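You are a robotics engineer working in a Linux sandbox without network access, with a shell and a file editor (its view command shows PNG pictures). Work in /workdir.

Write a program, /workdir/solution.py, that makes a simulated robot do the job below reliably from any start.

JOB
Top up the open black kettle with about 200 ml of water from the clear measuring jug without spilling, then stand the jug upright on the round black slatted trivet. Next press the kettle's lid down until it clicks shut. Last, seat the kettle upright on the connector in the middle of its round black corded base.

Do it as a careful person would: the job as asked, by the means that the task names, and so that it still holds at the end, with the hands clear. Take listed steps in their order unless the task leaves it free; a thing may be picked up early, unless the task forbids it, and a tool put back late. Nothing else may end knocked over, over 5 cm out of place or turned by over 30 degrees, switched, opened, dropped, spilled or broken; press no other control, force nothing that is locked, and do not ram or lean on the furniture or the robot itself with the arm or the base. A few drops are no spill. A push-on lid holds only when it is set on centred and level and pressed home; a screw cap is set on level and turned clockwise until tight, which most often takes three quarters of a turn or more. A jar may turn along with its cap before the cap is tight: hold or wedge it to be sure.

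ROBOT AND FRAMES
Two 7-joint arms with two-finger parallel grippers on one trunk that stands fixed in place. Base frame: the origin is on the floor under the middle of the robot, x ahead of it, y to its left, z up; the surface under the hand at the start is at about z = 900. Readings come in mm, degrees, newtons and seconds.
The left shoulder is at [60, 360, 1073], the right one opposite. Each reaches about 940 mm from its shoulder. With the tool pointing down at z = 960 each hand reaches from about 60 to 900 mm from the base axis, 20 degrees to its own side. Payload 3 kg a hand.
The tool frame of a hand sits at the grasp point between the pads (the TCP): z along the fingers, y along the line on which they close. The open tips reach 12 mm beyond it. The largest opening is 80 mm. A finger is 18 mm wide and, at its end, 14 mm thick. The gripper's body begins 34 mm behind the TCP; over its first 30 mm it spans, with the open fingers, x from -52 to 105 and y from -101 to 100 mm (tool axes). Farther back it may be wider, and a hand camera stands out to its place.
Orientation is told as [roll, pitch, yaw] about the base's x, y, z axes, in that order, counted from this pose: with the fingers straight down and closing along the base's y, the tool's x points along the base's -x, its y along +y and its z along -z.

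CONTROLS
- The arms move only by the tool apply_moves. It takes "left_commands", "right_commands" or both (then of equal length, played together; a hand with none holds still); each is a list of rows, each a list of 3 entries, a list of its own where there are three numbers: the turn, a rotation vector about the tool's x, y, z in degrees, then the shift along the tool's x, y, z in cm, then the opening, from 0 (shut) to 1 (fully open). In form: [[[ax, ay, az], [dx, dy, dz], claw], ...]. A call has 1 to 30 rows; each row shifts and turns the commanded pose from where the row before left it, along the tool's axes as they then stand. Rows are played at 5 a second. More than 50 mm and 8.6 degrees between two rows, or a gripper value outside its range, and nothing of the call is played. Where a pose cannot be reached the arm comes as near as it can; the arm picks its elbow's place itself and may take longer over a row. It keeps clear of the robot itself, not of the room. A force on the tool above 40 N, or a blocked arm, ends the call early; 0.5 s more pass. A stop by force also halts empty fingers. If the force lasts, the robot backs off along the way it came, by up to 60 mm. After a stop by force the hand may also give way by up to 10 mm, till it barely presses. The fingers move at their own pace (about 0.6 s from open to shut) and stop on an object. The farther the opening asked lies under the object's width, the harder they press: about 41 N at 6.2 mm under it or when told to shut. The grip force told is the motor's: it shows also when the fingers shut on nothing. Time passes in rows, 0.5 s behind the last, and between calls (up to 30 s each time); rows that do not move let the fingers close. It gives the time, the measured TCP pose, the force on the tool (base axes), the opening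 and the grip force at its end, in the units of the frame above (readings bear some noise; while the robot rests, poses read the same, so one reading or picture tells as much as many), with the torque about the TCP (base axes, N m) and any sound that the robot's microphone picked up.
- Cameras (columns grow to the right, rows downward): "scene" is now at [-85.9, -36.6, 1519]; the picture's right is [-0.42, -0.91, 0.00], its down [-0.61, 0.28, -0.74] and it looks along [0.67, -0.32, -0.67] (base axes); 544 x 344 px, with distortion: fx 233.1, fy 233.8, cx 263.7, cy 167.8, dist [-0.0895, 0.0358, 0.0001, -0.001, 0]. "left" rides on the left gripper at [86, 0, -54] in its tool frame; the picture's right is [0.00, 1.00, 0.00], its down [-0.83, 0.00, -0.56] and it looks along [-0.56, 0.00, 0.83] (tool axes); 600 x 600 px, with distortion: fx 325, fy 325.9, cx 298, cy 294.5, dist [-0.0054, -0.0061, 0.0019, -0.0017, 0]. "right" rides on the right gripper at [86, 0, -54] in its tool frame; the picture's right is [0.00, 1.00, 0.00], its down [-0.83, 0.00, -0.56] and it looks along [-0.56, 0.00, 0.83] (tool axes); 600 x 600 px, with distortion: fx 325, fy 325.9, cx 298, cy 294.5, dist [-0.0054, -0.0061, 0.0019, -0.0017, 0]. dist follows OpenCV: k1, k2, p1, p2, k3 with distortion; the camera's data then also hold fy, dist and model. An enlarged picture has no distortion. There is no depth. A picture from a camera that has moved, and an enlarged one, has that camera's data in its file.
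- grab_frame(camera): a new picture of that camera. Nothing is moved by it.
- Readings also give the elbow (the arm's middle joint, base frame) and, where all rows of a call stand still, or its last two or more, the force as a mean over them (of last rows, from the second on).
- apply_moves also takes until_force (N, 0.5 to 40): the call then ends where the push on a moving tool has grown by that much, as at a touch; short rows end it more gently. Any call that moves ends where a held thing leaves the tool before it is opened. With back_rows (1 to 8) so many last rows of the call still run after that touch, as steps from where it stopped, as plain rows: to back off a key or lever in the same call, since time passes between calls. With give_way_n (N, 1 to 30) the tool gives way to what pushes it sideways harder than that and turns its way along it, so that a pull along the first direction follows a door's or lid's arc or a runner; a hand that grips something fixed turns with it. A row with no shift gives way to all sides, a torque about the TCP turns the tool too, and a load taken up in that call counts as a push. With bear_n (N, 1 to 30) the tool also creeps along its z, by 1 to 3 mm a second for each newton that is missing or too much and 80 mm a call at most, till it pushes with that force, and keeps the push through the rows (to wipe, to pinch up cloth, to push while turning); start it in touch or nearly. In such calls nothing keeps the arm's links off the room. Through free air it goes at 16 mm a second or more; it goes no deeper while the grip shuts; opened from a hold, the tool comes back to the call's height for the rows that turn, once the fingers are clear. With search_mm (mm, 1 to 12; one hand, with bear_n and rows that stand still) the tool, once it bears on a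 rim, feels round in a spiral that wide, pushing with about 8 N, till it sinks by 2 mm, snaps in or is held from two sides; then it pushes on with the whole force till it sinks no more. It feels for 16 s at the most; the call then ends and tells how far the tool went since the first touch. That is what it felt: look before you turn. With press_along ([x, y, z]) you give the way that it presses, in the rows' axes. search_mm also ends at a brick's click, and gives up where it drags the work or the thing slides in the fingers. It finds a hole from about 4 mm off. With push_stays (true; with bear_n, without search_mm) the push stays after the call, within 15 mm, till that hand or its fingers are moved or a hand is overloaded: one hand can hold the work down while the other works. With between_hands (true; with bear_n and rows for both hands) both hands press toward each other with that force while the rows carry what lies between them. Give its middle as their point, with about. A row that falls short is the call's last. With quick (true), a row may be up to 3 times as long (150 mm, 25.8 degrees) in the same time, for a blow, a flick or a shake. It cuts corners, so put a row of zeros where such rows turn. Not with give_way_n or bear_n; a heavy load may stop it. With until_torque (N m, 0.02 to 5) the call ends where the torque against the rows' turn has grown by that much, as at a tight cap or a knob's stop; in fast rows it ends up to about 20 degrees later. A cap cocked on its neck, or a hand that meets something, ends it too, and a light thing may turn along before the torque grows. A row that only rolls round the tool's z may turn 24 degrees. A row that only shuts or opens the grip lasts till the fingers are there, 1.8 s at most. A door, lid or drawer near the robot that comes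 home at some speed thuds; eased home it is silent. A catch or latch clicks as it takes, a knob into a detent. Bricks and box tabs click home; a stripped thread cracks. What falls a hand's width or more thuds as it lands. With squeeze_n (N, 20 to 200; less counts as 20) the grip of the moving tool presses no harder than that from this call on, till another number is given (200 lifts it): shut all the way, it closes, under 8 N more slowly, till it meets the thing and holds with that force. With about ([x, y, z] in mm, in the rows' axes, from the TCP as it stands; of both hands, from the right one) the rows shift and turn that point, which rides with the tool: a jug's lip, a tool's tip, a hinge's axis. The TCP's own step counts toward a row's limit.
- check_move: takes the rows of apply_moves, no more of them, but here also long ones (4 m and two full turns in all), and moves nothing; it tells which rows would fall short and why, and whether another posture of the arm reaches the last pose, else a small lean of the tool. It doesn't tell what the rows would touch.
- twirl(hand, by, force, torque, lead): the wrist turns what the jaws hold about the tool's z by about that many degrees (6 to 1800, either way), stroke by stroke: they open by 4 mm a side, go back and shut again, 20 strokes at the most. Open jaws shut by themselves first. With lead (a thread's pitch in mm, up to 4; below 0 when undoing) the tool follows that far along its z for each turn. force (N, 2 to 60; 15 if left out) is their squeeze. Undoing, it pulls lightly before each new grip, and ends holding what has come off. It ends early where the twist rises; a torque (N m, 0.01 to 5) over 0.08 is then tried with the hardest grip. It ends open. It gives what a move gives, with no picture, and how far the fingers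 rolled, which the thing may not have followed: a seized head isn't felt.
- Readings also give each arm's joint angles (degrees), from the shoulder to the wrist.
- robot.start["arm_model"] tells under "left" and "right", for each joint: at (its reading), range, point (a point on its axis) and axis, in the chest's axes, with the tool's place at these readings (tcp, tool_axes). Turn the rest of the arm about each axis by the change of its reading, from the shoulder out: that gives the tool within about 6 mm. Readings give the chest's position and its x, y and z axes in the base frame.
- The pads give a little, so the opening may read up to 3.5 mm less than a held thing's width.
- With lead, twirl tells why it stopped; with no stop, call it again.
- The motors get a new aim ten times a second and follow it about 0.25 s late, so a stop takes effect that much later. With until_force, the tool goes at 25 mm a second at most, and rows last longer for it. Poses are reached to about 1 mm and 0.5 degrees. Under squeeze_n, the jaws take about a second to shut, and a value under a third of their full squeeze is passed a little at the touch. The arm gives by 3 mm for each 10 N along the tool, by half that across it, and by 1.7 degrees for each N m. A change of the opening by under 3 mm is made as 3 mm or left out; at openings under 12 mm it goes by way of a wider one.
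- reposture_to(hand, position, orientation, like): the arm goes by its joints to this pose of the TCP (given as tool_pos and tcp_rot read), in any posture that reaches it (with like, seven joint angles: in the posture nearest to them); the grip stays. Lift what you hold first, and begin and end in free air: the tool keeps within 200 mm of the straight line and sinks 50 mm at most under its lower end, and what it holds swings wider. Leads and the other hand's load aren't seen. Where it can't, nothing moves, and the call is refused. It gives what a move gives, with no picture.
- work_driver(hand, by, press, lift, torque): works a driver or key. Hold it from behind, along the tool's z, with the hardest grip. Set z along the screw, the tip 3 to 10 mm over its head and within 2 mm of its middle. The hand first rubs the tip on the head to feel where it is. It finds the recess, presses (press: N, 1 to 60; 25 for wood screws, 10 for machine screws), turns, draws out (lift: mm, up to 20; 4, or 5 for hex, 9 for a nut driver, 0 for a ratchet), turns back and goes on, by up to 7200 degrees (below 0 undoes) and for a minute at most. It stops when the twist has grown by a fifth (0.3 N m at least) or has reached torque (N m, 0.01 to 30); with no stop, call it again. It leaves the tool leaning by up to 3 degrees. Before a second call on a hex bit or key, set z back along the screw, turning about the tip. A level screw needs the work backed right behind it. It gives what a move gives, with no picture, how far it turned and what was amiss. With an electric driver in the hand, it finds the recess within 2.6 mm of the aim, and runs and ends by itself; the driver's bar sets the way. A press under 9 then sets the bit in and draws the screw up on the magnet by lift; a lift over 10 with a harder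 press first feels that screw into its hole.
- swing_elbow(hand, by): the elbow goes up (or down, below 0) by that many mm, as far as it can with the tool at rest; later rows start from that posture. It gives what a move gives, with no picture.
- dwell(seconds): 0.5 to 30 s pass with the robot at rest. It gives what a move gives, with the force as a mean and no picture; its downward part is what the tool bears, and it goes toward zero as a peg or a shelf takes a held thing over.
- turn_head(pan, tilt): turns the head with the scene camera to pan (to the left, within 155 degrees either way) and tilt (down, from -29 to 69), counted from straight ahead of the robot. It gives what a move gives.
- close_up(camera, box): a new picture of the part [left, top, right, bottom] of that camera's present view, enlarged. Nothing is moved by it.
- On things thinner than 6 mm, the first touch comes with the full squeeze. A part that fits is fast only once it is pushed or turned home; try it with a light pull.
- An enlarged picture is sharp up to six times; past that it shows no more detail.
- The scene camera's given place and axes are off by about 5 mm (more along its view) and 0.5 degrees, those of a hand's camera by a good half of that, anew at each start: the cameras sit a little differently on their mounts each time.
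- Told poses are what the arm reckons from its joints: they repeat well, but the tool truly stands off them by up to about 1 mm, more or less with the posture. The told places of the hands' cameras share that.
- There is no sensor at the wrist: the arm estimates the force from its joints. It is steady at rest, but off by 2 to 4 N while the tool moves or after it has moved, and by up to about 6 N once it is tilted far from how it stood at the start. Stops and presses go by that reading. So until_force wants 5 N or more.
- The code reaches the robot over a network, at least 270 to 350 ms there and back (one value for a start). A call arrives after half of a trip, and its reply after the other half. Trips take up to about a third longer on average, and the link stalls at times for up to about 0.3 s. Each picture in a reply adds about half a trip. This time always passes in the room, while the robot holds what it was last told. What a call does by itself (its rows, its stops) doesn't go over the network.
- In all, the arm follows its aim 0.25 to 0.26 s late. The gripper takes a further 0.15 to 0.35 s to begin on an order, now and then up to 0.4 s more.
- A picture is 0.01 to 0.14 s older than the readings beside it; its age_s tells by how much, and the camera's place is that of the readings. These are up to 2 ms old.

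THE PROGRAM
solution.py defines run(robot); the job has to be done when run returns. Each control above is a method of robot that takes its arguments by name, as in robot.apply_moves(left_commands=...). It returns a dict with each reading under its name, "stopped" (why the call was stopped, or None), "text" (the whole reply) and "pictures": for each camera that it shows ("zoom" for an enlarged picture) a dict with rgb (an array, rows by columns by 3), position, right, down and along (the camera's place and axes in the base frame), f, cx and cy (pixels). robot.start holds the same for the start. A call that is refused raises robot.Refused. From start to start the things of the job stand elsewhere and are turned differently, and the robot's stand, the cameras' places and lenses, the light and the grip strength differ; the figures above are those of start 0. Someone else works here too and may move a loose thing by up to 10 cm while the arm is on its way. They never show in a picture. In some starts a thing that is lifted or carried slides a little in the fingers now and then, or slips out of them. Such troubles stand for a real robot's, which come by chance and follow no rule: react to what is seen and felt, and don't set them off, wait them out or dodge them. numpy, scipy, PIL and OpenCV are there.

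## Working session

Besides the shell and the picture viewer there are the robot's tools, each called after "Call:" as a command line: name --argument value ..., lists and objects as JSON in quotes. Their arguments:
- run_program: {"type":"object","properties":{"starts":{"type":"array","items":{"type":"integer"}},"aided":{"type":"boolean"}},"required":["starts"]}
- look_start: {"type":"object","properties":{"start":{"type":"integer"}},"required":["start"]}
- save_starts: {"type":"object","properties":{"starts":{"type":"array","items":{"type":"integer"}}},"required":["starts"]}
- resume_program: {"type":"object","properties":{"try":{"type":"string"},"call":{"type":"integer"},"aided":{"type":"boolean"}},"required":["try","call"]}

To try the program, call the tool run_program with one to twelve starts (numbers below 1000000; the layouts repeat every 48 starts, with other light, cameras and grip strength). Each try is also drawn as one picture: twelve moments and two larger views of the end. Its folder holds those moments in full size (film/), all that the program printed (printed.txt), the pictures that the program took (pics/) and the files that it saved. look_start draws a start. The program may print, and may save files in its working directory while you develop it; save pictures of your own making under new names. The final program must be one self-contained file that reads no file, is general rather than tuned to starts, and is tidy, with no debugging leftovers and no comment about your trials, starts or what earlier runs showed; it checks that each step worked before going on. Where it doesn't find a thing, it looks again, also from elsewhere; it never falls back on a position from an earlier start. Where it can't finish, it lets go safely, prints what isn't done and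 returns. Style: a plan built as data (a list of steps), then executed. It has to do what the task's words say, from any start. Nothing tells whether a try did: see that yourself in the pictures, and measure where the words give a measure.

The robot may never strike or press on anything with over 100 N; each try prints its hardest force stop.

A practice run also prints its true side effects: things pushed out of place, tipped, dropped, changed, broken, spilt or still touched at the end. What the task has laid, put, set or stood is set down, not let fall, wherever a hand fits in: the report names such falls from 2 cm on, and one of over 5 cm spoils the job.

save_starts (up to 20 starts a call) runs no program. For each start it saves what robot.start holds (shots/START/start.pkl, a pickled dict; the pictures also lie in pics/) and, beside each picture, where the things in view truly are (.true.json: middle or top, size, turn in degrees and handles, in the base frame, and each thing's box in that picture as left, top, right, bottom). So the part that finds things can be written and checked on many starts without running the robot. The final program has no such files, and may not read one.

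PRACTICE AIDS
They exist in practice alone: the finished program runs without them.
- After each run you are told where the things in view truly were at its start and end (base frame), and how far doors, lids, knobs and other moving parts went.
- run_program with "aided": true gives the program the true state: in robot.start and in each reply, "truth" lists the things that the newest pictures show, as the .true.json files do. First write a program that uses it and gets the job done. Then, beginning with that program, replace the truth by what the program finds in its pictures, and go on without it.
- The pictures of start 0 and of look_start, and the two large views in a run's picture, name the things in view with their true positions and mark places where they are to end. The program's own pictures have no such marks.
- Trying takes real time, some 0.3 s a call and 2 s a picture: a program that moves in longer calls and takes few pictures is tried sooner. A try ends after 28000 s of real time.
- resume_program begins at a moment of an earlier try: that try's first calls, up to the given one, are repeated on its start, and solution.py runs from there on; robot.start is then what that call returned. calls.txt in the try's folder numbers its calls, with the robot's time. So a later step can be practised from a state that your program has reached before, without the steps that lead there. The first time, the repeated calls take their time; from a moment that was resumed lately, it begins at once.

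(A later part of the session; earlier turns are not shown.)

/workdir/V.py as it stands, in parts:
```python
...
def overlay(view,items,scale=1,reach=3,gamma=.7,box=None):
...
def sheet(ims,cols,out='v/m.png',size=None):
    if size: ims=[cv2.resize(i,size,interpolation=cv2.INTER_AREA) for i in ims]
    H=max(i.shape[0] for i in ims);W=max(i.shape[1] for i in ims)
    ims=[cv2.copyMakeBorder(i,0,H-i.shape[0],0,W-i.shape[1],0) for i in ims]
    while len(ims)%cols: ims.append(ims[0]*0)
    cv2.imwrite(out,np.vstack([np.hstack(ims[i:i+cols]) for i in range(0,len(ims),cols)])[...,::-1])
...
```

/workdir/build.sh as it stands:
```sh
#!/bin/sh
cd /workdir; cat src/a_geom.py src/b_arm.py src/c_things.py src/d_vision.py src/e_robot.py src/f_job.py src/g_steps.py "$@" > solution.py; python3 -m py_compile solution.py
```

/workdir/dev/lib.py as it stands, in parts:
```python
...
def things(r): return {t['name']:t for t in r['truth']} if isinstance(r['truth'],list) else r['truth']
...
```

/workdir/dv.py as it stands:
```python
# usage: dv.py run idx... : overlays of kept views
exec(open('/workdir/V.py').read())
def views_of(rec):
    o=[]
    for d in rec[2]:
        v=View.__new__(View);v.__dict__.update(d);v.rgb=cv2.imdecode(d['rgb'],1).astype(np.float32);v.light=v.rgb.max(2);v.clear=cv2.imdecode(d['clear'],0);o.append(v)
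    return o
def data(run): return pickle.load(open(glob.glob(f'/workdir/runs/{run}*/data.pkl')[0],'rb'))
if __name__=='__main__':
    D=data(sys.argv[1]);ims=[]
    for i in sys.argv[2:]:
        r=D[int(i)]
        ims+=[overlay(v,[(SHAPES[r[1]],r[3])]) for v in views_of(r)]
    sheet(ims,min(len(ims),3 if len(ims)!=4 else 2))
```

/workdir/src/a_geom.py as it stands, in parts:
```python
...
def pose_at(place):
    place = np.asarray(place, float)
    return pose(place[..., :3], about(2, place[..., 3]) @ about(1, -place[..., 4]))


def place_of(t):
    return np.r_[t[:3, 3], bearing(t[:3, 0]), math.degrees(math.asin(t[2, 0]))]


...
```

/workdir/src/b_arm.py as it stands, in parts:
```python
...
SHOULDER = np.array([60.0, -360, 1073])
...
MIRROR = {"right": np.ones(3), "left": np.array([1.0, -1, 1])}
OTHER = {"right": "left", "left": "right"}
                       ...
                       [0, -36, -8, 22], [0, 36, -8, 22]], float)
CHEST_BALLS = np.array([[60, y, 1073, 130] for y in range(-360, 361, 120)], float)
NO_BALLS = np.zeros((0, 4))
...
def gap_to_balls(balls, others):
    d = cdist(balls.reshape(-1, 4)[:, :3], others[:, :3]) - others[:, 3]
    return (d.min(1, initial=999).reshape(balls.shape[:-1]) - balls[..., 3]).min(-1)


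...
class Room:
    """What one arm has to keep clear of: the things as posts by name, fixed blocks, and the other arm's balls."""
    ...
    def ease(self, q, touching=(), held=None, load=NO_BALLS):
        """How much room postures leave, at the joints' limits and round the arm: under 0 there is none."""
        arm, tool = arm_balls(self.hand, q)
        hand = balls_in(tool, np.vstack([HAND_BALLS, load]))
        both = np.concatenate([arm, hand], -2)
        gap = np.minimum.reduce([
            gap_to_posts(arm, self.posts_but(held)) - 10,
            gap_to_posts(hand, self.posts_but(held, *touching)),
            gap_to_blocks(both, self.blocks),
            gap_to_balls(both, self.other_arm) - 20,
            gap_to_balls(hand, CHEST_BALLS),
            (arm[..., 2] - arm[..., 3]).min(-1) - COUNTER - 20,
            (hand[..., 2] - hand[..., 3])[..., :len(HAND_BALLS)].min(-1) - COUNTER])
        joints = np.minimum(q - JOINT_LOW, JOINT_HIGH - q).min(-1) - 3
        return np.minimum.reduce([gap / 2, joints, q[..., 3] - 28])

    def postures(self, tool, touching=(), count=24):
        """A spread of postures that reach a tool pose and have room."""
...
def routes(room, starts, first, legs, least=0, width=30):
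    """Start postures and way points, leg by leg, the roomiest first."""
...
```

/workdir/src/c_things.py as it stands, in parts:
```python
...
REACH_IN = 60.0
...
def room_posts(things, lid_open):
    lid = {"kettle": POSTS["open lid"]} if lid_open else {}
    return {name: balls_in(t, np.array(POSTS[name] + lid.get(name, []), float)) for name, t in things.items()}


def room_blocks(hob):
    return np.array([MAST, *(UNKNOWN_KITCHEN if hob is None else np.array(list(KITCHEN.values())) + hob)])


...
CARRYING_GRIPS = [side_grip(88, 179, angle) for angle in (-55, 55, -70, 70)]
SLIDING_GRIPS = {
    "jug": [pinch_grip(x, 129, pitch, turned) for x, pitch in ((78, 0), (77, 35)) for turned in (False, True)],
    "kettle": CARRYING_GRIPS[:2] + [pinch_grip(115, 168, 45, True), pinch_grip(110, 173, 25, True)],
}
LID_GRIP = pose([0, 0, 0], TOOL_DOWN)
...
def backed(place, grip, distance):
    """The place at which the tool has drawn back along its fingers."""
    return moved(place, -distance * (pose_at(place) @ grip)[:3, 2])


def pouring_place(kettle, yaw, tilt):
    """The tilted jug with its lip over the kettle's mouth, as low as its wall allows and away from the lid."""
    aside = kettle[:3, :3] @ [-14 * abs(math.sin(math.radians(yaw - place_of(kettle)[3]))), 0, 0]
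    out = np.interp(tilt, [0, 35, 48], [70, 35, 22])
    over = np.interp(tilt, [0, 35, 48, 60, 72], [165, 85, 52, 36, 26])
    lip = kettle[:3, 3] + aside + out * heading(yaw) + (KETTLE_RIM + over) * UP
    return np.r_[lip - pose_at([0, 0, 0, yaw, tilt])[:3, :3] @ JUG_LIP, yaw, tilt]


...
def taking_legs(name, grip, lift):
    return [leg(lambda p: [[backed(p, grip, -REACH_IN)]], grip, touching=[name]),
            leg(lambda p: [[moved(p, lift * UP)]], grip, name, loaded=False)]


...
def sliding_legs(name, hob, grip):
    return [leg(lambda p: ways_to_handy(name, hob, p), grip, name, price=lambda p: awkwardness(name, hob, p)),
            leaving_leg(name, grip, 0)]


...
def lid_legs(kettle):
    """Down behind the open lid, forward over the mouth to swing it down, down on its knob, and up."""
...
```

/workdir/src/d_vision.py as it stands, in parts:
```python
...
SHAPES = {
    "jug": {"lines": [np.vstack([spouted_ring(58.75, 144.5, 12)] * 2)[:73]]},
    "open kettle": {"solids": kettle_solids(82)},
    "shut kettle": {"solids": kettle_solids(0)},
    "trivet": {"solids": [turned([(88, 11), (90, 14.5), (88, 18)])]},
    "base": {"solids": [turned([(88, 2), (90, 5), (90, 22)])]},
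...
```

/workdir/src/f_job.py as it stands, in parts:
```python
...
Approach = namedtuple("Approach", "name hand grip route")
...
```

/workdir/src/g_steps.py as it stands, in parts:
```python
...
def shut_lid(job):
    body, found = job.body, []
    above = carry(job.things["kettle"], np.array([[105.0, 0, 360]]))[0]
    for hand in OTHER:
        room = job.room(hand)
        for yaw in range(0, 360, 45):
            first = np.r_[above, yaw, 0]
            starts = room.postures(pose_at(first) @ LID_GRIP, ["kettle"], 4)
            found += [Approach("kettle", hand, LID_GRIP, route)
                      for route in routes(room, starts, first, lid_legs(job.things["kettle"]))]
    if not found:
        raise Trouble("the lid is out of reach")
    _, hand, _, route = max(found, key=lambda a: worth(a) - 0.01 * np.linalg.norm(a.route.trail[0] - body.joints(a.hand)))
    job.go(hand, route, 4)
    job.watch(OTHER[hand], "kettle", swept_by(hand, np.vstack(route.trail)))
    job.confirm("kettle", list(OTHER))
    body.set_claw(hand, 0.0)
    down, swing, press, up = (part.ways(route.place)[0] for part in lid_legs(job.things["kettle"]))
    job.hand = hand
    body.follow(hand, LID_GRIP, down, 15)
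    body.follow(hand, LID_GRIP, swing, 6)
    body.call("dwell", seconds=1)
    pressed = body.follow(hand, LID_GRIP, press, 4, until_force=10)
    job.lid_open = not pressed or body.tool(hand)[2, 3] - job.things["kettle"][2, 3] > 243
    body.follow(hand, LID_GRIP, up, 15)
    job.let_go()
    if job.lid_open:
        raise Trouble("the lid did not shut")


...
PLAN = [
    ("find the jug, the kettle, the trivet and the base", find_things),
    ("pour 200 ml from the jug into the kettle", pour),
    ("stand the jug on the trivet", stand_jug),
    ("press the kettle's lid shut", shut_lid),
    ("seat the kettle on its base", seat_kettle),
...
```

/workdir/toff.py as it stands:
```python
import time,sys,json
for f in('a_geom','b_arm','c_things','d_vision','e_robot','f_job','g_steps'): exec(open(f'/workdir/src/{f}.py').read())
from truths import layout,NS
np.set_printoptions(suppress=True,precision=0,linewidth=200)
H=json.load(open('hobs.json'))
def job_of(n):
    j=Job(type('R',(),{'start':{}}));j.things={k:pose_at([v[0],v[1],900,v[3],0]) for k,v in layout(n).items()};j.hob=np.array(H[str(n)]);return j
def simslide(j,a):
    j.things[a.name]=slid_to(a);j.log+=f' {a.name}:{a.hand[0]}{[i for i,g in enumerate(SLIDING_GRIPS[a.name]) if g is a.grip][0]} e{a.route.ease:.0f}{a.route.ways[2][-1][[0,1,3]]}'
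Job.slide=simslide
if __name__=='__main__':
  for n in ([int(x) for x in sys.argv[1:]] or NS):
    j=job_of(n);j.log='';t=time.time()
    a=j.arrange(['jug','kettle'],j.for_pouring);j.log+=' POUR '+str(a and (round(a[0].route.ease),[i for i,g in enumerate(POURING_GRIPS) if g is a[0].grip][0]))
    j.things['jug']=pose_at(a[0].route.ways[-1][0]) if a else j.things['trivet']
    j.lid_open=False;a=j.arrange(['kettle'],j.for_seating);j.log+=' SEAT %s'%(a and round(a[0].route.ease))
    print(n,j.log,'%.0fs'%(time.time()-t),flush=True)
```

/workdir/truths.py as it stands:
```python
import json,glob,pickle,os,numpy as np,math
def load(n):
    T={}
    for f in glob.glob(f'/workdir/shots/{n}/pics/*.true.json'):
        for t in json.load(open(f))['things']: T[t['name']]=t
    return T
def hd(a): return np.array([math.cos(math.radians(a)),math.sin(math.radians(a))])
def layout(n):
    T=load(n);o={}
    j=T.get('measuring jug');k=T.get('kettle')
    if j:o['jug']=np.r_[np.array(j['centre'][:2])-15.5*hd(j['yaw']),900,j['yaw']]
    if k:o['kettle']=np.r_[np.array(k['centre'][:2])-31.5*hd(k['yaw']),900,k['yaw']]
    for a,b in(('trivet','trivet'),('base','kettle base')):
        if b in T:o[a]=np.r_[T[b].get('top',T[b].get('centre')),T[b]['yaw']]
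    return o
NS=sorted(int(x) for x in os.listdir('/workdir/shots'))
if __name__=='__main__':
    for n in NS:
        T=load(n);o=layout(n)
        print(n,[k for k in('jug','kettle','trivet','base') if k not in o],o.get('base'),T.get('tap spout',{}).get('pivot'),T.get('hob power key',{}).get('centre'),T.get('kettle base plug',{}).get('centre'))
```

Call:
run_program --starts '[2]' --aided true

```text
start 2: the program ran to its end; ended at 336 s after 138 calls; force stops 0; side effects: none; picture: runs/020_start2/film.png
truly, at the start (base frame, mm): measuring jug middle [425.0, -373.0, 972.0], turned 88.0 degrees; kettle middle [406.0, 174.0, 998.0], turned -146.0 degrees; trivet top [532.0, -110.0, 918.0], turned -74.0 degrees; kettle lid middle [388.0, 161.0, 1156.0], turned to 81.8 degrees (shut 0.0, open 82.0); kettle base top [887.0, 298.0, 917.0], turned -36.0 degrees; tap spout middle [662.0, 590.0, 1172.0], turned to 0.0 degrees (shut 0.0, open 60.0)
truly, at the end (base frame, mm): measuring jug middle [538.0, -124.0, 990.0], turned -76.0 degrees; kettle middle [405.0, 171.0, 998.0], turned -150.0 degrees; kettle lid middle [386.0, 160.0, 1156.0], turned to 81.9 degrees (shut 0.0, open 82.0); kettle base top [887.0, 298.0, 917.0], turned -36.0 degrees; tap spout middle [662.0, 590.0, 1172.0], turned to 0.0 degrees (shut 0.0, open 60.0); slotted turner middle [383.0, -620.0, 916.0], turned 0.0 degrees; whisk middle [340.0, -700.0, 926.0], turned 0.0 degrees; left zone key middle [524.0, -590.0, 905.0], slid to -0.0 (shut 0.0, open 2.0); right zone key middle [524.0, -700.0, 905.0], slid to -0.0 (shut 0.0, open 2.0); plus key middle [524.0, -525.0, 905.0], slid to -0.0 (shut 0.0, open 2.0); minus key middle [524.0, -485.0, 905.0], slid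 to -0.0 (shut 0.0, open 2.0)
truly, parts that move: kettle lid turns from 0 (shut) to 82 (open) degrees: 81.8 at the start, 81.8 to 82 on the way, 81.9 at the end; tap spout turns from 0 (shut) to 60 (open) degrees: 0 at the start, 0 to 0 on the way, 0 at the end; hob power key slides from 0 (shut) to 2 (open) mm: -0 at the start, -0 to -0 on the way, -0 at the end; minus key slides from 0 (shut) to 2 (open) mm: -0 at the start, -0 to -0 on the way, -0 at the end; plus key slides from 0 (shut) to 2 (open) mm: -0 at the start, -0 to -0 on the way, -0 at the end; top drawer unit drawer slides from 0 (shut) to 635 (open) mm: 0 at the start, 0 to 0 on the way, 0 at the end; left zone key slides from 0 (shut) to 2 (open) mm: -0 at the start, -0 to -0 on the way, -0 at the end; tap lever turns from 0 (shut) to 40 (open) degrees: 0 at the start, 0 to 0 on the way, 0 at the end
Trouble while trying to pour 200 ml from the jug into the kettle: no free way with the jug.
Poured about 197 ml.
Trouble while trying to press the kettle's lid shut: the lid is out of reach.
Trouble while trying to press the kettle's lid shut: the lid is out of reach.
Trouble while trying to press the kettle's lid shut: the lid is out of reach.
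Trouble while trying to press the kettle's lid shut: the lid is out of reach.
Not done: press the kettle's lid shut; seat the kettle on its base.
```

```bash
cd /workdir; cat > lg.sh <<'E'
#!/bin/sh
grep -v '^     #' /workdir/runs/$1*/log.txt | cut -c1-${2:-170}
E
chmod +x lg.sh; ./lg.sh 020 | head -64; cat /tmp/o1
```

```text
== find the jug, the kettle, the trivet and the base t 0.0 call 0
  search hob [ 502.3 -401.2    0. ] 0.81 175 | [ 614.3 -401.1   -0. ] 0.55 166 err 
  search open kettle [ 431.9  192.2 -145.8] 0.83 219 | [ 431.9  192.3 -145.7] 0.81 217 err [-0.2  0.6  0.2]
  search jug [ 426.6 -387.2   88.7] 0.76 66 | [ 426.4 -387.1  168.9] 0.66 65 err [2.1 1.3 0.7]
  search trivet [ 532.8 -109.5   -0. ] 1.00 141 | [879.2 293.9   0. ] 0.82 82 err [ 0.8  0.5 -0. ]
  search base [ 532.3 -110.2    0. ] 0.86 145 | [886.8 296.8   0. ] 0.86 85 err [-354.7 -408.2    0. ]
== pour 200 ml from the jug into the kettle t 3.2 call 4
  arranged ['jug', 'kettle'] 1.7s ('jug', 'right', [77.0, 0.0, 129.0], [-0.6, 0.0, -0.8], 'ease 14.0 cost 2.7', [561.0, -152.0, 950.0, -56.0, 0.0])
  search jug [ 425.6 -387.8   89.3] 0.64 183 | [ 425.6 -387.8  133.6] 0.63 179 err [1.1 0.7 1.3]
  confirmed jug [ 425.6 -387.8  900.    88.6   -0. ] true [ 424.5 -388.5  900.    88.     0. ]
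  took jug 21.9 28.0 F [-0.5, -2.2, -4.6]
  in_hand jug [ 425.5 -352.2  925.5   89.6   14.4] roll 0.3 0.77 284 moved [ 1.1 -0.5  1.1  0.1 14.4  0.9] true [ 425.7 -371.5  907.    89.    15. ]
  water 267 0.37 in 170..600 ['271 0.34', '267 0.40'] free 267 0.37
  watch left kettle [ 553.  323. 1208.] 8.0s
  advanced [ 537.6   61.3 1104.2  -55.9   20. ] [ 60.  18. -38.  75.  40.  96.  82.] w 21.9
  search open kettle [ 432.7  191.2 -146.6] 0.86 271 | [ 432.8  192.1 -100.9] 0.54 252 err [ 0.6 -0.4 -0.6]
  in_hand jug [ 539.5   57.9 1102.   -56.6   21.4] roll -0.4 0.71 274 moved [ 0.9  0.2 -1.3  0.2  1.4 -0.7] true [ 525.3   79.9 1074.   -56.    23. ]
  in_hand jug [ 544.7   52.3 1103.6  -55.    44.1] roll -0.3 0.73 273 moved [-0.8 -1.2 -0.2 -0.7  0.6  0.6] true [ 513.3   96.9 1054.   -56.    45. ]
  in_hand jug [ 544.    49.1 1108.1  -55.1   50.6] roll -0.6 0.81 272 moved [ 0.3 -0.3  1.3 -0.2  0.3  0.2] true [ 509.6  100.  1052.   -57.    52. ]
  in_hand jug [ 547.6   47.7 1133.5  -57.4   66.1] roll 0.4 0.71 273 moved [-0.   0.2 -0.5  0.2 -0.2 -0.4] true [ 506.   110.3 1068.   -59.    67. ]
  in_hand jug [ 547.6   47.6 1139.8  -57.    69.5] roll 0.4 0.69 273 moved [-0.3  0.8 -0.1  0.4  0.  -0.1] true [ 503.8  111.1 1073.   -58.    70. ]
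  advanced [ 423.5 -386.7  940.2  -56.1   -0.3] [ 40.  14. -70. 114.  31. 111.  20.] w 21.9
  in_hand jug [ 426.9 -393.2  935.7  -55.3    2.8] roll -0.8 0.74 258 moved [ 0.6 -1.1 -0.3 -0.8  3.2  0.1] true [ 426.6 -390.   929.   -57.     4. ]
  water 95 0.26 in 16..116 ['95 0.26'] free 95 0.26
TROUBLE no free way with the jug call 35
  advanced [ 425.6 -388.   939.9   44.9    0. ] [ 56.  11. -43. 112. -20. 107. -30.] w 21.9
  in_hand jug [ 431.3 -372.5  935.3   44.4    6. ] roll 3.0 0.49 243 moved [-1.   0.8  2.3  2.2  5.9  2.5] true [ 427.9 -385.8  931.    44.     4. ]
  in_hand jug [ 439.6 -374.6  917.4   44.4    7.4] roll -0.1 0.49 227 moved [-1.8  0.4  4.8  0.3  7.4 -0.4] true [ 424.9 -392.8  917.    44.     4. ]
  let go [ 477.8 -337.6 1022.7] F [-0.8, 0.7, 2.9] call 41
  search open kettle [ 431.9  191.3 -146.8] 0.81 221 | [ 431.9  191.3 -146.8] 0.81 221 err [0.5 1.2 0.2]
  search jug [ 411.3 -409.1   44.4] 0.76 67 | [ 411.4 -409.1   44.3] 0.76 67 err [ 2.3  1.8 -0.6]
  search trivet [ 532.8 -109.3   -0. ] 1.00 141 | [ 579.7 -109.3    0. ] 0.29 130 err [ 0.8  0.7 -0. ]
  search base [887.2 297.9  -0. ] 0.80 101 | [915. 294.   0.] 0.51 94 err [ 0.2 -0.1 -0. ]
== pour 200 ml from the jug into the kettle t 127.7 call 48
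  arranged ['jug', 'kettle'] 2.0s ('jug', 'right', [77.0, 0.0, 129.0], [-0.6, 0.0, -0.8], 'ease 14.0 cost 2.6', [561.0, -152.0, 950.0, -57.0, 0.0])
  search jug [ 410.1 -410.4   30.1] 0.92 180 | [ 410.2 -410.4   17.8] 0.89 179 err [  1.1   0.5 -14.9]
  confirmed jug [ 410.1 -410.4  900.    44.4   -0. ] true [ 409. -411.  900.   45.    0.]
  took jug 21.9 27.8 F [-1.6, 0.1, -3.2]
  in_hand jug [ 411.7 -410.9  940.    43.5   -0.2] roll -1.0 0.82 243 moved [ 0.1  0.1  0.4 -0.6 -0.2 -1. ] true [ 410.9 -408.8  939.    44.     0. ]
  watch left kettle [ 379.  362. 1208.] 15.4s
  advanced [ 536.    59.4 1103.9  -56.7   20. ] [-109.  -19.  133.   74.   28.   94.   83.] w 21.9
  search open kettle [ 433.1  190.2 -147.4] 0.82 385 | [432.9 191.7 -79.9] 0.61 271 err [ 1.7  0.  -0.4]
  in_hand jug [ 541.3   55.6 1103.9  -57.    22.5] roll 1.2 0.96 245 moved [-0.6  0.4  1.   1.   2.5  0.5] true [ 523.3   78.9 1074.   -56.    22. ]
  in_hand jug [ 543.1   50.3 1103.   -56.8   43.5] roll 0.2 0.90 248 moved [ 0.4  0.1 -0.4  0.2 -0.3  0.4] true [ 513.3   94.9 1053.   -56.    44. ]
  in_hand jug [ 542.8   48.9 1105.9  -56.3   49.8] roll -0.2 0.83 246 moved [ 0.7 -0.2 -0.6  0.1 -0.1  0.1] true [ 508.3   98.9 1050.   -56.    50. ]
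  in_hand jug [ 545.5   44.6 1133.3  -58.3   66.6] roll 0.4 0.83 248 moved [-0.3  0.3  0.2  0.2  0.1 -0.4] true [ 504.3  107.9 1067.   -56.    67. ]
  in_hand jug [ 545.5   44.7 1139.9  -55.7   69.2] roll -0.2 0.85 245 moved [ 0.2 -0.1  0.3  0.1 -0.   0.2] true [ 501.7  108.4 1072.   -53.    70. ]
  advanced [ 409.3 -409.8  940.2  -57.     0.1] [-119.   30.  102.  124.   -3.   90.   50.] w 21.9
  in_hand jug [ 408.8 -411.1  940.4  -57.     0.9] roll -0.6 0.83 250 moved [-1.3  0.1  0.2 -0.4  0.8 -0.3] true [ 408.3 -409.1  938.   -56.     1. ]
  water 113 0.40 in 20..120 ['113 0.40'] free 113 0.40
  watch left kettle [ 380.  362. 1208.] 0.1s
  advanced [ 535.3   57.6 1101.8  -57.3   20. ] [-112.  -19.  135.   74.   31.   95.   83.] w 21.9
  search open kettle [ 433.   189.5 -147.9] 0.84 385 | [432.6 190.3 -24.1] 0.60 252 err [ 1.3 -0.2  0.1]
  in_hand jug [ 539.1   51.7 1100.   -57.3   22.5] roll -0.2 0.92 259 moved [ 0.7  0.2 -0.5  0.1  2.5 -0. ] true [ 523.3   75.9 1071.   -56.    23. ]
  in_hand jug [ 541.2   48.  1103.3  -57.9   43.9] roll 0.6 0.94 255 moved [ 0.2  0.4  0.6  0.4  0.1 -0.2] true [ 511.3   92.9 1052.   -56.    44. ]
  in_hand jug [ 542.3   45.6 1106.2  -57.1   50.3] roll -0.0 0.85 258 moved [ 0.3  0.2 -0.7  0.1 -0.3  0. ] true [ 508.1   96.7 1050.   -55.    51. ]
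  in_hand jug [ 543.5   43.8 1142.1  -58.    70.5] roll 0.2 0.82 256 moved [-0.   0.3  0.5  0.3  0.  -0.2] true [ 499.7  108.4 1073.   -53.    71. ]
  in_hand jug [ 542.7   44.7 1149.3  -56.9   73.6] roll -0.1 0.84 257 moved [ 0.2  0.3 -0.2  0.   0.1  0.1] true [ 498.2  111.  1079.   -51.    74. ]
  advanced [ 409.2 -410.   939.4  -57.3   -0.3] [-118.   20.   98.  122.    5.   93.   41.] w 21.9
  in_hand jug [ 408.7 -410.8  939.6  -57.5    0.3] roll -0.5 0.84 263 moved [-1.1  0.1  0.1 -0.2  0.6 -0.5] true [ 409.3 -410.1  938.   -56.     0. ]
  water 71 0.40 in -25..75 ['71 0.40'] free 71 0.40
== stand the jug on the trivet t 272.4 call 103
  watch left trivet [ 644.   85. 1034.] 15.2s
  advanced [ 532.4 -108.1  958.2  -77.3   -0.1] [-104.    5.  113.  123.   39.   69.   67.] w 21.9
0  kettle:l0 e12[375.  56.  92.] POUR (17, 0) SEAT 10 23s
1  kettle:l0 e11[400.  50. 109.] POUR (8, 1) SEAT 15 23s
2  POUR (14, 0) SEAT 12 2s
3  kettle:l2 e16[460.  50. 103.] POUR [] SEAT 15 4s
4  jug:l0 e20[ 386. -210.  -36.] POUR (16, 0) SEAT 10 17s
5  kettle:l0 e12[400. 120.  97.] POUR (8, 1) SEAT 12 26s
6  POUR [] SEAT 4 1s
7  POUR (15, 0) SEAT 15 3s
8  POUR (9, 0) kettle:l3 e18[415.  74.  95.] SEAT 13 7s
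9  jug:l0 e7[ 352. -284.  -14.] POUR (15, 0) SEAT 15 25s
10  POUR (11, 1) SEAT 14 1s
11  POUR (16, 0) SEAT 15 2s
12  POUR [] SEAT [] 0s
13  POUR (7, 0) kettle:l3 e19[400.  50.  90.] SEAT 14 8s
14  POUR (7, 1) SEAT 15 2s
15  POUR (13, 0) SEAT 10 2s
16  POUR (17, 0) kettle:l3 e18[400.  50.  96.] kettle:r3 e19[400. -20.  96.] SEAT 3 20s
17  POUR (7, 1) SEAT 10 1s
18  POUR (5, 0) kettle:l3 e19[396.  16.  95.] SEAT 3 10s
20  kettle:l0 e12[400.  50. 107.] POUR (17, 0) SEAT 15 24s
21  POUR (5, 0) kettle:l3 e16[400.  50.  99.] SEAT 9 8s
22  POUR (16, 0) kettle:l3 e19[436.  46.  87.] SEAT 15 5s
23  POUR (9, 1) SEAT 4 2s
24  POUR (12, 0) kettle:l3 e19[496.  25.  94.] kettle:l3 e19[448.  37.  94.] kettle:l3 e19[424.  44.  94.] SEAT 3 24s
25  POUR (16, 0) SEAT 9 2s
26  POUR (16, 0) SEAT 15 2s
27  POUR (8, 0) SEAT [] 2s
28  kettle:r3 e9[400.  50.  86.] POUR [] SEAT 10 4s
29  POUR (15, 0) SEAT 15 3s
30  POUR (12, 0) kettle:r3 e17[386.  41.  99.] SEAT 15 10s
31  POUR (17, 0) kettle:l0 e12[400.  50.  99.] SEAT 3 12s
32  kettle:l0 e6[400.  50.  96.] POUR (8, 0) SEAT 15 32s
33  kettle:l2 e0[506.  50.  80.] jug:r2 e2[ 436. -280.   61.] POUR (16, 0) SEAT 12 16s
34  jug:r0 e1[ 380. -280.   16.] POUR (14, 1) kettle:r1 e3[ 460.   50. -160.] SEAT 15 17s
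35  POUR (10, 1) SEAT 15 3s
36  POUR (5, 1) SEAT [] 1s
37  kettle:l0 e12[496.  50. 111.] POUR (14, 0) SEAT 5 21s
38  POUR (17, 0) SEAT 15 2s
39  kettle:r3 e9[400. -20. 106.] POUR (9, 0) SEAT 15 25s
40  POUR (13, 1) SEAT 9 2s
41  POUR (5, 1) SEAT 4 1s
42  POUR (15, 0) SEAT 14 3s
43  POUR (8, 1) SEAT 3 5s
44  kettle:r3 e9[400.  50.  99.] jug:r1 e2[ 380. -280.  -25.] POUR (17, 0) SEAT 9 28s
45  kettle:r3 e9[400.  50.  92.] POUR (14, 0) SEAT 4 30s
46  jug:l0 e9[ 380. -280.  -12.] POUR (17, 0) kettle:r3 e18[400. -20. 102.] SEAT 2 21s
47  jug:l0 e7[ 343. -271.   11.] POUR (17, 0) SEAT 15 28s
```

```bash
cd /workdir; cat > /tmp/t.py <<'E'
exec(open('toff.py').read().split("if __name__")[0])
for n in map(int,sys.argv[1:]):
    j=job_of(n);print(n,'hob',j.hob,{k:place_of(t)[[0,1,3]] for k,t in j.things.items()})
    for name in('jug','kettle'):
      for hand in OTHER:
        room=j.room(hand);o=[]
        for g in SLIDING_GRIPS[name]+(CARRYING_GRIPS[2:] if name=='kettle' else []):
            first=backed(place_of(j.things[name]),g,REACH_IN);P=room.postures(pose_at(first)@g,[name])
            r=routes(room,P,first,taking_legs(name,g,0));r2=routes(room,P,first,taking_legs(name,g,0)+sliding_legs(name,j.hob,g))
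            o.append((len(P),r and round(r[0].ease),r2 and round(r2[0].ease)))
        print('  ',name,hand,o)
E
python3 /tmp/t.py 3 6 12 28 27 36
```

```text
3 hob [ 452. -400.  900.] {'jug': array([ 294., -185.,  171.]), 'kettle': array([405.,  69.,  43.]), 'trivet': array([ 657., -240.,  177.]), 'base': array([830., 255., 140.])}
   jug right [(0, [], []), (0, [], []), (0, [], []), (0, [], [])]
   jug left [(0, [], []), (0, [], []), (0, [], []), (0, [], [])]
   kettle right [(0, [], []), (0, [], []), (0, [], []), (0, [], []), (7, 14, 14), (0, [], [])]
   kettle left [(6, [], []), (7, 10, 10), (24, 16, 16), (24, 9, 9), (0, [], []), (14, 13, 12)]
6 hob [ 452. -350.  900.] {'jug': array([ 288., -288.,  106.]), 'kettle': array([303., 192., 122.]), 'trivet': array([ 550., -141.,  -77.]), 'base': array([684., 274.,   5.])}
   jug right [(0, [], []), (0, [], []), (0, [], []), (0, [], [])]
   jug left [(0, [], []), (0, [], []), (0, [], []), (0, [], [])]
   kettle right [(0, [], []), (0, [], []), (0, [], []), (0, [], []), (0, [], []), (0, [], [])]
   kettle left [(24, [], []), (0, [], []), (0, [], []), (0, [], []), (24, 4, 4), (0, [], [])]
12 hob [ 452. -400.  900.] {'jug': array([ 325., -361.,  157.]), 'kettle': array([307.,  98., 137.]), 'trivet': array([ 591., -224.,   -3.]), 'base': array([ 857.,  291., -108.])}
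   jug right [(14, [], []), (0, [], []), (0, [], []), (0, [], [])]
   jug left [(8, [], []), (0, [], []), (0, [], []), (0, [], [])]
   kettle right [(0, [], []), (0, [], []), (0, [], []), (0, [], []), (0, [], []), (0, [], [])]
   kettle left [(0, [], []), (0, [], []), (0, [], []), (0, [], []), (17, [], []), (0, [], [])]
28 hob [ 452. -350.  900.] {'jug': array([ 247., -237.,   69.]), 'kettle': array([ 428.,  160., -154.]), 'trivet': array([ 561., -165.,  -81.]), 'base': array([828., 349., 117.])}
   jug right [(17, [], []), (12, [], []), (21, [], []), (20, [], [])]
   jug left [(3, [], []), (22, [], []), (15, [], []), (17, [], [])]
   kettle right [(0, [], []), (0, [], []), (0, [], []), (18, 9, 9), (0, [], []), (24, 8, 8)]
   kettle left [(0, [], []), (0, [], []), (0, [], []), (12, 9, 1), (0, [], []), (10, 8, 8)]
27 hob [ 552. -350.  900.] {'jug': array([ 537., -217.,  178.]), 'kettle': array([424., 129., 180.]), 'trivet': array([672., -46.,  -3.]), 'base': array([930., 391., 113.])}
   jug right [(24, 20, 20), (23, 20, 20), (21, 12, 12), (18, 12, 8)]
   jug left [(18, 20, 20), (19, 20, 20), (18, 20, 18), (17, 20, 15)]
   kettle right [(0, [], []), (0, [], []), (0, [], []), (0, [], []), (0, [], []), (0, [], [])]
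   kettle left [(0, [], []), (0, [], []), (0, [], []), (0, [], []), (0, [], []), (0, [], [])]
36 hob [ 452. -350.  900.] {'jug': array([ 288., -107.,   37.]), 'kettle': array([403., 125., 170.]), 'trivet': array([ 560., -154., -124.]), 'base': array([848., 358.,  40.])}
   jug right [(20, 20, 20), (23, 14, 14), (0, [], []), (0, [], [])]
   jug left [(17, 2, 1), (24, 1, 1), (0, [], []), (0, [], [])]
   kettle right [(0, [], []), (0, [], []), (0, [], []), (0, [], []), (0, [], []), (0, [], [])]
   kettle left [(0, [], []), (0, [], []), (0, [], []), (0, [], []), (0, [], []), (0, [], [])]
```

```bash
cd /workdir; python3 - <<'E'
def sub(f,a,b):
    s=open(f).read();assert s.count(a)==1,(f,a,s.count(a));open(f,'w').write(s.replace(a,b))
sub('src/b_arm.py',"CHEST_BALLS = np.array([[60, y, 1073, 130] for y in range(-360, 361, 120)], float)","SHOULDER_BALLS = np.array([[*SHOULDER * side, 130] for side in MIRROR.values()])")
sub('src/b_arm.py',"gap_to_balls(hand, CHEST_BALLS),","gap_to_balls(hand, SHOULDER_BALLS),")
E
python3 /tmp/t.py 3 6 12 28 27 36; ./lg.sh 020 | sed -n 65,80p
```

```text
3 hob [ 452. -400.  900.] {'jug': array([ 294., -185.,  171.]), 'kettle': array([405.,  69.,  43.]), 'trivet': array([ 657., -240.,  177.]), 'base': array([830., 255., 140.])}
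   jug right [(17, 4, 4), (15, 4, 1), (0, [], []), (0, [], [])]
   jug left [(24, 10, 10), (20, 10, 10), (0, [], []), (0, [], [])]
   kettle right [(0, [], []), (0, [], []), (0, [], []), (0, [], []), (7, 14, 14), (0, [], [])]
   kettle left [(6, [], []), (7, 10, 10), (24, 16, 16), (24, 9, 9), (0, [], []), (14, 13, 12)]
6 hob [ 452. -350.  900.] {'jug': array([ 288., -288.,  106.]), 'kettle': array([303., 192., 122.]), 'trivet': array([ 550., -141.,  -77.]), 'base': array([684., 274.,   5.])}
   jug right [(18, 5, 5), (8, 6, 6), (20, 17, 17), (12, 17, 17)]
   jug left [(15, 12, 11), (18, 12, 12), (22, 16, 13), (24, 20, 20)]
   kettle right [(0, [], []), (0, [], []), (0, [], []), (0, [], []), (0, [], []), (0, [], [])]
   kettle left [(24, [], []), (0, [], []), (0, [], []), (0, [], []), (24, 4, 4), (0, [], [])]
12 hob [ 452. -400.  900.] {'jug': array([ 325., -361.,  157.]), 'kettle': array([307.,  98., 137.]), 'trivet': array([ 591., -224.,   -3.]), 'base': array([ 857.,  291., -108.])}
   jug right [(14, [], []), (0, [], []), (0, [], []), (0, [], [])]
   jug left [(8, [], []), (0, [], []), (0, [], []), (0, [], [])]
   kettle right [(0, [], []), (0, [], []), (0, [], []), (0, [], []), (0, [], []), (0, [], [])]
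   kettle left [(0, [], []), (0, [], []), (0, [], []), (0, [], []), (17, 1, 1), (0, [], [])]
28 hob [ 452. -350.  900.] {'jug': array([ 247., -237.,   69.]), 'kettle': array([ 428.,  160., -154.]), 'trivet': array([ 561., -165.,  -81.]), 'base': array([828., 349., 117.])}
   jug right [(18, 11, 11), (15, 10, 10), (21, 20, 20), (21, 20, 20)]
   jug left [(3, 7, 6), (24, 20, 20), (16, 20, 20), (19, 20, 20)]
   kettle right [(13, 12, 12), (0, [], []), (19, 16, 16), (18, 9, 9), (12, 14, 14), (24, 8, 8)]
   kettle left [(0, [], []), (0, [], []), (5, 12, 10), (13, 9, 7), (0, [], []), (10, 8, 6)]
27 hob [ 552. -350.  900.] {'jug': array([ 537., -217.,  178.]), 'kettle': array([424., 129., 180.]), 'trivet': array([672., -46.,  -3.]), 'base': array([930., 391., 113.])}
   jug right [(24, 20, 20), (23, 20, 20), (21, 12, 12), (18, 12, 8)]
   jug left [(18, 20, 20), (19, 20, 20), (18, 20, 20), (17, 20, 20)]
   kettle right [(14, 12, 12), (0, [], []), (18, 10, 0), (18, 9, 9), (6, [], []), (0, [], [])]
   kettle left [(0, [], []), (19, 12, 10), (10, 3, 1), (15, 9, 8), (1, [], []), (15, 14, 14)]
36 hob [ 452. -350.  900.] {'jug': array([ 288., -107.,   37.]), 'kettle': array([403., 125., 170.]), 'trivet': array([ 560., -154., -124.]), 'base': array([848., 358.,  40.])}
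   jug right [(20, 20, 20), (23, 14, 14), (0, [], []), (0, [], [])]
   jug left [(17, 2, 1), (24, 1, 1), (0, [], []), (0, [], [])]
   kettle right [(14, 11, 9), (14, 9, 9), (18, 3, 3), (20, 9, 9), (0, [], []), (0, [], [])]
   kettle left [(0, [], []), (20, 9, 1), (0, [], []), (15, 7, 3), (1, [], []), (0, [], [])]
  search trivet [ 533.2 -108.6    0. ] 0.91 117 | [ 503.9 -155.6    0. ] 0.35 102 err [1.2 1.4 0. ]
  in_hand jug [ 534.7 -115.7  952.4  -77.5    3. ] roll 0.4 0.90 276 moved [ 1.8  0.3 -0.9  0.3  3.1 -0. ] true [ 533. -113.  947.  -75.    4.]
  in_hand jug [ 533.3 -110.2  939.7  -77.9    0.7] roll -0.2 0.88 275 moved [-0.8 -0.   0.  -0.1  0.1 -0. ] true [ 533.3 -110.   937.   -76.     1. ]
  let go [ 551.9 -183.4 1047.2] F [-3.0, 2.8, 6.7] call 113
  search jug [ 534.5 -109.2  -66.8] 0.59 305 | [ 534.5 -109.2  -56.7] 0.57 306 err [ 0.3 -0.2  9.2]
  confirmed jug [ 534.5 -109.1  918.   -77.9   -0. ] true [ 534.3 -109.   918.   -76.     0. ]
== press the kettle's lid shut t 298.3 call 117
TROUBLE the lid is out of reach call 117
  search open kettle [ 431.9  188.6 -149.1] 0.83 236 | [ 431.9  188.7 -149. ] 0.83 231 err [-0.3  1.8  0.9]
  search base [887.3 298.   -0. ] 0.83 102 | [915.2 345.9  -0. ] 0.44 79 err [ 0.3 -0.  -0. ]
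== press the kettle's lid shut t 310.3 call 124
TROUBLE the lid is out of reach call 124
  search open kettle [ 431.8  188.7 -149.1] 0.83 233 | [ 431.8  188.7 -149. ] 0.83 232 err [-0.4  1.9  0.9]
  search base [887.2 298.2  -0. ] 0.86 102 | [920. 269.   0.] 0.44 90 err [ 0.2  0.2 -0. ]
== press the kettle's lid shut t 315.1 call 128
TROUBLE the lid is out of reach call 128
```

```bash
cd /workdir; python3 - <<'E'
def sub(f,a,b):
    s=open(f).read();assert s.count(a)==1,(f,a,s.count(a));open(f,'w').write(s.replace(a,b))
sub('src/g_steps.py','''        room = job.room(hand)
        for yaw in range(0, 360, 45):
            first = np.r_[above, yaw, 0]
            starts = room.postures(pose_at(first) @ LID_GRIP, ["kettle"], 4)
            found += [Approach("kettle", hand, LID_GRIP, route)
                      for route in routes(room, starts, first, lid_legs(job.things["kettle"]))]''','''        room = Room(hand, room_posts(job.things, False), room_blocks(job.hob))
        for yaw in range(0, 360, 45):
            first = np.r_[above, yaw, 0]
            starts = job.room(hand).postures(pose_at(first) @ LID_GRIP, count=4)
            found += [Approach("kettle", hand, LID_GRIP, route)
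                      for route in routes(room, starts, first, lid_legs(job.things["kettle"]))]''')
sub('src/g_steps.py',"[[105.0, 0, 360]]","[[105.0, 0, 370]]")
sub('src/c_things.py',"[-14 * abs(","[-21 * abs(")
sub('src/c_things.py',"[70, 35, 22]","[70, 35, 19]")
E
cat > /tmp/x.py <<'E'
del PLAN[1:3]
E
./build.sh src/z_debug.py /tmp/x.py
```

```text
(no output)
```

Call:
run_program --starts '[2,8]' --aided true

```text
start 2: the program ran to its end; ended at 382 s after 199 calls; force stops 0; side effects: none; picture: runs/021_start2/film.png
truly, at the start (base frame, mm): measuring jug middle [425.0, -373.0, 972.0], turned 88.0 degrees; kettle middle [406.0, 174.0, 998.0], turned -146.0 degrees; trivet top [532.0, -110.0, 918.0], turned -74.0 degrees; kettle lid middle [388.0, 161.0, 1156.0], turned to 81.8 degrees (shut 0.0, open 82.0); kettle base top [887.0, 298.0, 917.0], turned -36.0 degrees; tap spout middle [662.0, 590.0, 1172.0], turned to 0.0 degrees (shut 0.0, open 60.0)
truly, at the end (base frame, mm): measuring jug middle [425.0, -373.0, 972.0], turned 88.0 degrees; kettle middle [429.0, 151.0, 998.0], turned -115.0 degrees; trivet top [532.0, -110.0, 918.0], turned -74.0 degrees; kettle lid middle [441.0, 176.0, 1099.0], turned to -0.0 degrees (shut 0.0, open 82.0); kettle base top [887.0, 298.0, 917.0], turned -36.0 degrees; tap spout middle [662.0, 590.0, 1172.0], turned to 0.0 degrees (shut 0.0, open 60.0); slotted turner middle [383.0, -620.0, 916.0], turned 0.0 degrees; whisk middle [340.0, -700.0, 926.0], turned 0.0 degrees; left zone key middle [524.0, -590.0, 905.0], slid to -0.0 (shut 0.0, open 2.0); right zone key middle [524.0, -700.0, 905.0], slid to -0.0 (shut 0.0, open 2.0); plus key middle [524.0, -525.0, 905.0], slid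 to -0.0 (shut 0.0, open 2.0); minus key middle [524.0, -485.0, 905.0], slid to -0.0 (shut 0.0, open 2.0)
truly, parts that move: kettle lid turns from 0 (shut) to 82 (open) degrees: 81.8 at the start, -0 to 81.8 on the way, -0 at the end; tap spout turns from 0 (shut) to 60 (open) degrees: 0 at the start, 0 to 0 on the way, 0 at the end; kettle switch turns from 0 (shut) to 14 (open) degrees: 0 at the start, 0 to 0 on the way, 0 at the end; top drawer unit drawer slides from 0 (shut) to 635 (open) mm: 0 at the start, 0 to 0 on the way, 0 at the end; tap lever turns from 0 (shut) to 40 (open) degrees: 0 at the start, 0 to 0 on the way, 0 at the end; hob power key slides from 0 (shut) to 2 (open) mm: -0 at the start, -0 to -0 on the way, -0 at the end; minus key slides from 0 (shut) to 2 (open) mm: -0 at the start, -0 to -0 on the way, -0 at the end; plus key slides from 0 (shut) to 2 (open) mm: -0 at the start, -0 to -0 on the way, -0 at the end
Trouble while trying to seat the kettle on its base: the base is not where it was.
Trouble while trying to seat the kettle on its base: the base is not where it was.
Trouble while trying to seat the kettle on its base: the base is not where it was.
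Trouble while trying to seat the kettle on its base: the base is not where it was.
Not done: seat the kettle on its base.

start 8: the program ran to its end; ended at 146 s after 70 calls; force stops 0; side effects: none; picture: runs/021_start8/film.png
truly, at the start (base frame, mm): measuring jug middle [403.0, -456.0, 972.0], turned -109.0 degrees; kettle middle [462.0, 95.0, 998.0], turned -5.0 degrees; trivet top [493.0, -216.0, 918.0], turned 67.0 degrees; kettle lid middle [484.0, 94.0, 1156.0], turned to 81.8 degrees (shut 0.0, open 82.0); kettle base top [729.0, 237.0, 917.0], turned 8.0 degrees; tap spout middle [662.0, 590.0, 1172.0], turned to 0.0 degrees (shut 0.0, open 60.0)
truly, at the end (base frame, mm): measuring jug middle [403.0, -456.0, 972.0], turned -109.0 degrees; kettle middle [752.0, 213.0, 1014.0], turned -53.0 degrees; trivet top [493.0, -216.0, 918.0], turned 67.0 degrees; kettle lid middle [736.0, 236.0, 1115.0], turned to -0.0 degrees (shut 0.0, open 82.0); tap spout middle [662.0, 590.0, 1172.0], turned to 0.0 degrees (shut 0.0, open 60.0); slotted turner middle [383.0, -620.0, 916.0], turned 0.0 degrees; whisk middle [340.0, -700.0, 926.0], turned 0.0 degrees; left zone key middle [524.0, -590.0, 905.0], slid to -0.0 (shut 0.0, open 2.0); right zone key middle [524.0, -700.0, 905.0], slid to -0.0 (shut 0.0, open 2.0); plus key middle [524.0, -525.0, 905.0], slid to -0.0 (shut 0.0, open 2.0); minus key middle [524.0, -485.0, 905.0], slid to -0.0 (shut 0.0, open 2.0)
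truly, parts that move: kettle lid turns from 0 (shut) to 82 (open) degrees: 81.8 at the start, -0 to 81.8 on the way, -0 at the end; tap spout turns from 0 (shut) to 60 (open) degrees: 0 at the start, 0 to 0 on the way, 0 at the end; kettle switch turns from 0 (shut) to 14 (open) degrees: 0 at the start, 0 to 0 on the way, 0 at the end; top drawer unit drawer slides from 0 (shut) to 635 (open) mm: 0 at the start, 0 to 0 on the way, 0 at the end; hob power key slides from 0 (shut) to 2 (open) mm: -0 at the start, -0 to -0 on the way, -0 at the end; tap lever turns from 0 (shut) to 40 (open) degrees: 0 at the start, 0 to 0 on the way, 0 at the end; left zone key slides from 0 (shut) to 2 (open) mm: -0 at the start, -0 to -0 on the way, -0 at the end; right zone key slides from 0 (shut) to 2 (open) mm: -0 at the start, -0 to -0 on the way, -0 at the end
Done.
```

```bash
cd /workdir; ./lg.sh 021_start8 200| sed -n 7,60p; ./lg.sh 021_start2 200| sed -n 7,28p; grep -n -A1 "search base" runs/021_start2/log.txt | grep '#' | head -5
```

```text
== press the kettle's lid shut t 5.1 call 6
  watch right kettle [ 576.  -75. 1138.] 4.3s
  search open kettle [430.   98.9  -5.7] 0.77 716 | [431.7  96.2 158.4] 0.43 462 err [-0.6  1.1 -0.7]
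  confirmed kettle [430.   98.9 900.   -5.6   0. ] true [430.6  97.7 900.   -5.    0. ]
   ! apply_moves None ['heard: click']
   ! apply_moves stopped in row 15 (left hand): the force on the tool changed by as much as was asked; the commanded pose now lies on the row's line, as far along as the tool got []
  let go [ 417.7   99.7 1210.1] F [1.0, -0.3, -1.5] call 19
== seat the kettle on its base t 57.7 call 21
  watch left base [ 682.  292. 1162.] 3.9s
  search base [729.  235.4   0. ] 0.99 144 | [763.5 277.3  -0. ] 0.15 136 err [-0.  -1.6  0. ]
  watch left kettle [ 561.  220. 1208.] 4.2s
  search shut kettle [429.8  96.6  -5.3] 0.79 260 | [ 430.5   96.6 -131.5] 0.63 188 err [-0.8 -1.2 -0.3]
  arranged ['kettle'] 0.3s ('kettle', 'left', [88.0, 0.0, 179.0], [-0.3, 0.9, 0.0], 'ease 15.4 cost 0.7', [696.0, 185.0, 919.0, -53.0, 0.0])
   ! posture off [-23.9  -1.2  15.2  82.9  33.  117.6  50.2] [ 14.2  -0.1 -14.    0.1  -0.3  -0.3   0.1]
  watch right kettle [ 376.  -78. 1352.] 3.1s
  search shut kettle [428.9  98.2  -4.6] 0.63 420 | [432.2 100.2  78.5] 0.37 489 err [-1.7  0.5  0.4]
  confirmed kettle [429.1  98.7 900.   -4.9   0. ] true [430.6  97.7 900.   -5.    0. ]
  took kettle 24.9 29.8 F [-4.5, -2.8, -10.0]
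  in_hand kettle [428.5  94.9 943.2  -4.5  -0.5] roll -0.6 0.89 213 moved [-0.5  3.1  1.1  0.2  0.3 -0.1] true [429.6  96.7 938.   -5.    1. ]
  watch right base [ 534.   58. 1366.] 8.6s
  advanced [727.7 231.2 958.4 -52.5   0.5] [-106.  -60.  109.   83.  -40.   58. -164.] w 24.9
  search base [727.9 237.5  -0. ] 0.68 68 | [775. 282.  -0.] 0.50 70 err [-1.1  0.5 -0. ]
  search base [737.1 242.5   0. ] 0.38 115 | [817.5 194.5  -0. ] 0.49 37 err [8.1 5.5 0. ]
  confirmed base [728.  237.3 900.   -0.    0. ] true [729. 237. 911.   0.   0.]
  in_hand kettle [714.9 239.3 964.  -52.8  -4.2] roll -2.7 0.68 274 moved [-0.3 -2.2 -0.2  0.2 -0.2 -5.1] true [728.  235.2 955.  -53.    1. ]
  in_hand kettle [727.8 242.2 942.3 -50.   -1. ] roll 2.5 0.68 272 moved [ 1.1 -0.6  0.7 -2.   2.5  0.5] true [734.  236.2 928.  -53.    4. ]
  let go [ 785.5  170.6 1096. ] F [-1.3, -1.8, -3.2] call 59
  search shut kettle [734.7 241.1 -54.3] 0.64 426 | [724.6 248.5 -45.8] 0.45 571 err [ 1.6  2.9 -1.3]
  confirmed kettle [730.6 239.  919.  -51.8   0. ] true [733.  238.2 916.  -53.    0. ]
== take the hands clear t 126.7 call 63
end t 146.1
== press the kettle's lid shut t 3.2 call 4
  watch right kettle [ 488.   -9. 1170.] 4.5s
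  search open kettle [ 432.3  192.4 -146.3] 0.85 614 | [432.4 192.4  62.6] 0.49 489 err [ 0.2  0.7 -0.3]
  confirmed kettle [ 432.3  192.4  900.  -146.2   -0. ] true [ 432.1  191.6  900.  -146.     0. ]
   ! apply_moves None ['heard: click']
   ! apply_moves stopped in row 15 (left hand): the force on the tool changed by as much as was asked; the commanded pose now lies on the row's line, as far along as the tool got []
  let go [ 442.   198.6 1209.9] F [1.1, -0.7, -0.2] call 17
== seat the kettle on its base t 55.4 call 19
  watch left base [ 735.  297. 1121.] 4.5s
  search base [884.9 298.4  -0. ] 0.87 127 | [931.3 333.2  -0. ] 0.50 109 err [-2.1  0.4 -0. ]
  watch left kettle [ 412.  306. 1254.] 4.2s
  search shut kettle [ 432.   191.4 -146.6] 0.81 303 | [432.1 191.4 -57.3] 0.62 193 err [-0.4  0.2  0.4]
  arranged ['kettle'] 0.5s ('kettle', 'left', [88.0, 0.0, 179.0], [-0.3, -0.9, -0.0], 'ease 14.9 cost 0.6', [874.0, 239.0, 919.0, -171.0, 0.0])
  watch right kettle [ 489.  -18. 1329.] 4.8s
  search shut kettle [ 432.6  191.3 -146.7] 0.68 389 | [431.2 190.2  87.2] 0.54 354 err [0.1 0.1 0.3]
  confirmed kettle [ 432.5  191.2  900.  -146.7    0. ] true [ 432.4  191.2  900.  -147.     0. ]
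  took kettle 24.9 27.6 F [2.0, -0.5, -10.4]
  in_hand kettle [ 432.7  194.2  940.7 -145.8    0.1] roll 0.4 0.86 265 moved [ 1.6 -1.4 -2.5 -0.5 -0.8 -0.1] true [ 432.1  192.6  938.  -146.     1. ]
  watch right base [ 736.  -72. 1251.] 4.9s
  advanced [ 884.5  299.9  961.4 -169.7   -0.1] [-130.  -55.  133.   67.  -54.   85.   17.] w 24.9
  search base [838.9 200.1  -0. ] 0.56 34 | [924.3 237.5  -0. ] 0.72 18 err [-48.1 -97.9  -0. ]
  search base [840.  199.7  -0. ] 0.65 34 | [921.9 331.9   0. ] 0.49 61 err [-47.  -98.3  -0. ]
11-     #4 call 4
23-     #6 call 23
38-     #10 call 47
40-     #11 call 49
56-     #17 call 67
```

```bash
cd /workdir; python3 - <<'E'
exec(open('dv.py').read().split("if __name__")[0])
ims=[]
for run,idx in(('021_start8',[9,10,12,13]),('021_start2',[11])):
    D=data(run)
    for i in idx:
        r=D[i];print(i,r[0],r[1]);ims+=[overlay(v,[(SHAPES[r[1]],r[3])]) for v in views_of(r)]
sheet(ims,3,size=(560,560))
E
```

```text
9 hand shut kettle
10 search base
12 hand shut kettle
13 hand shut kettle
11 search base
```

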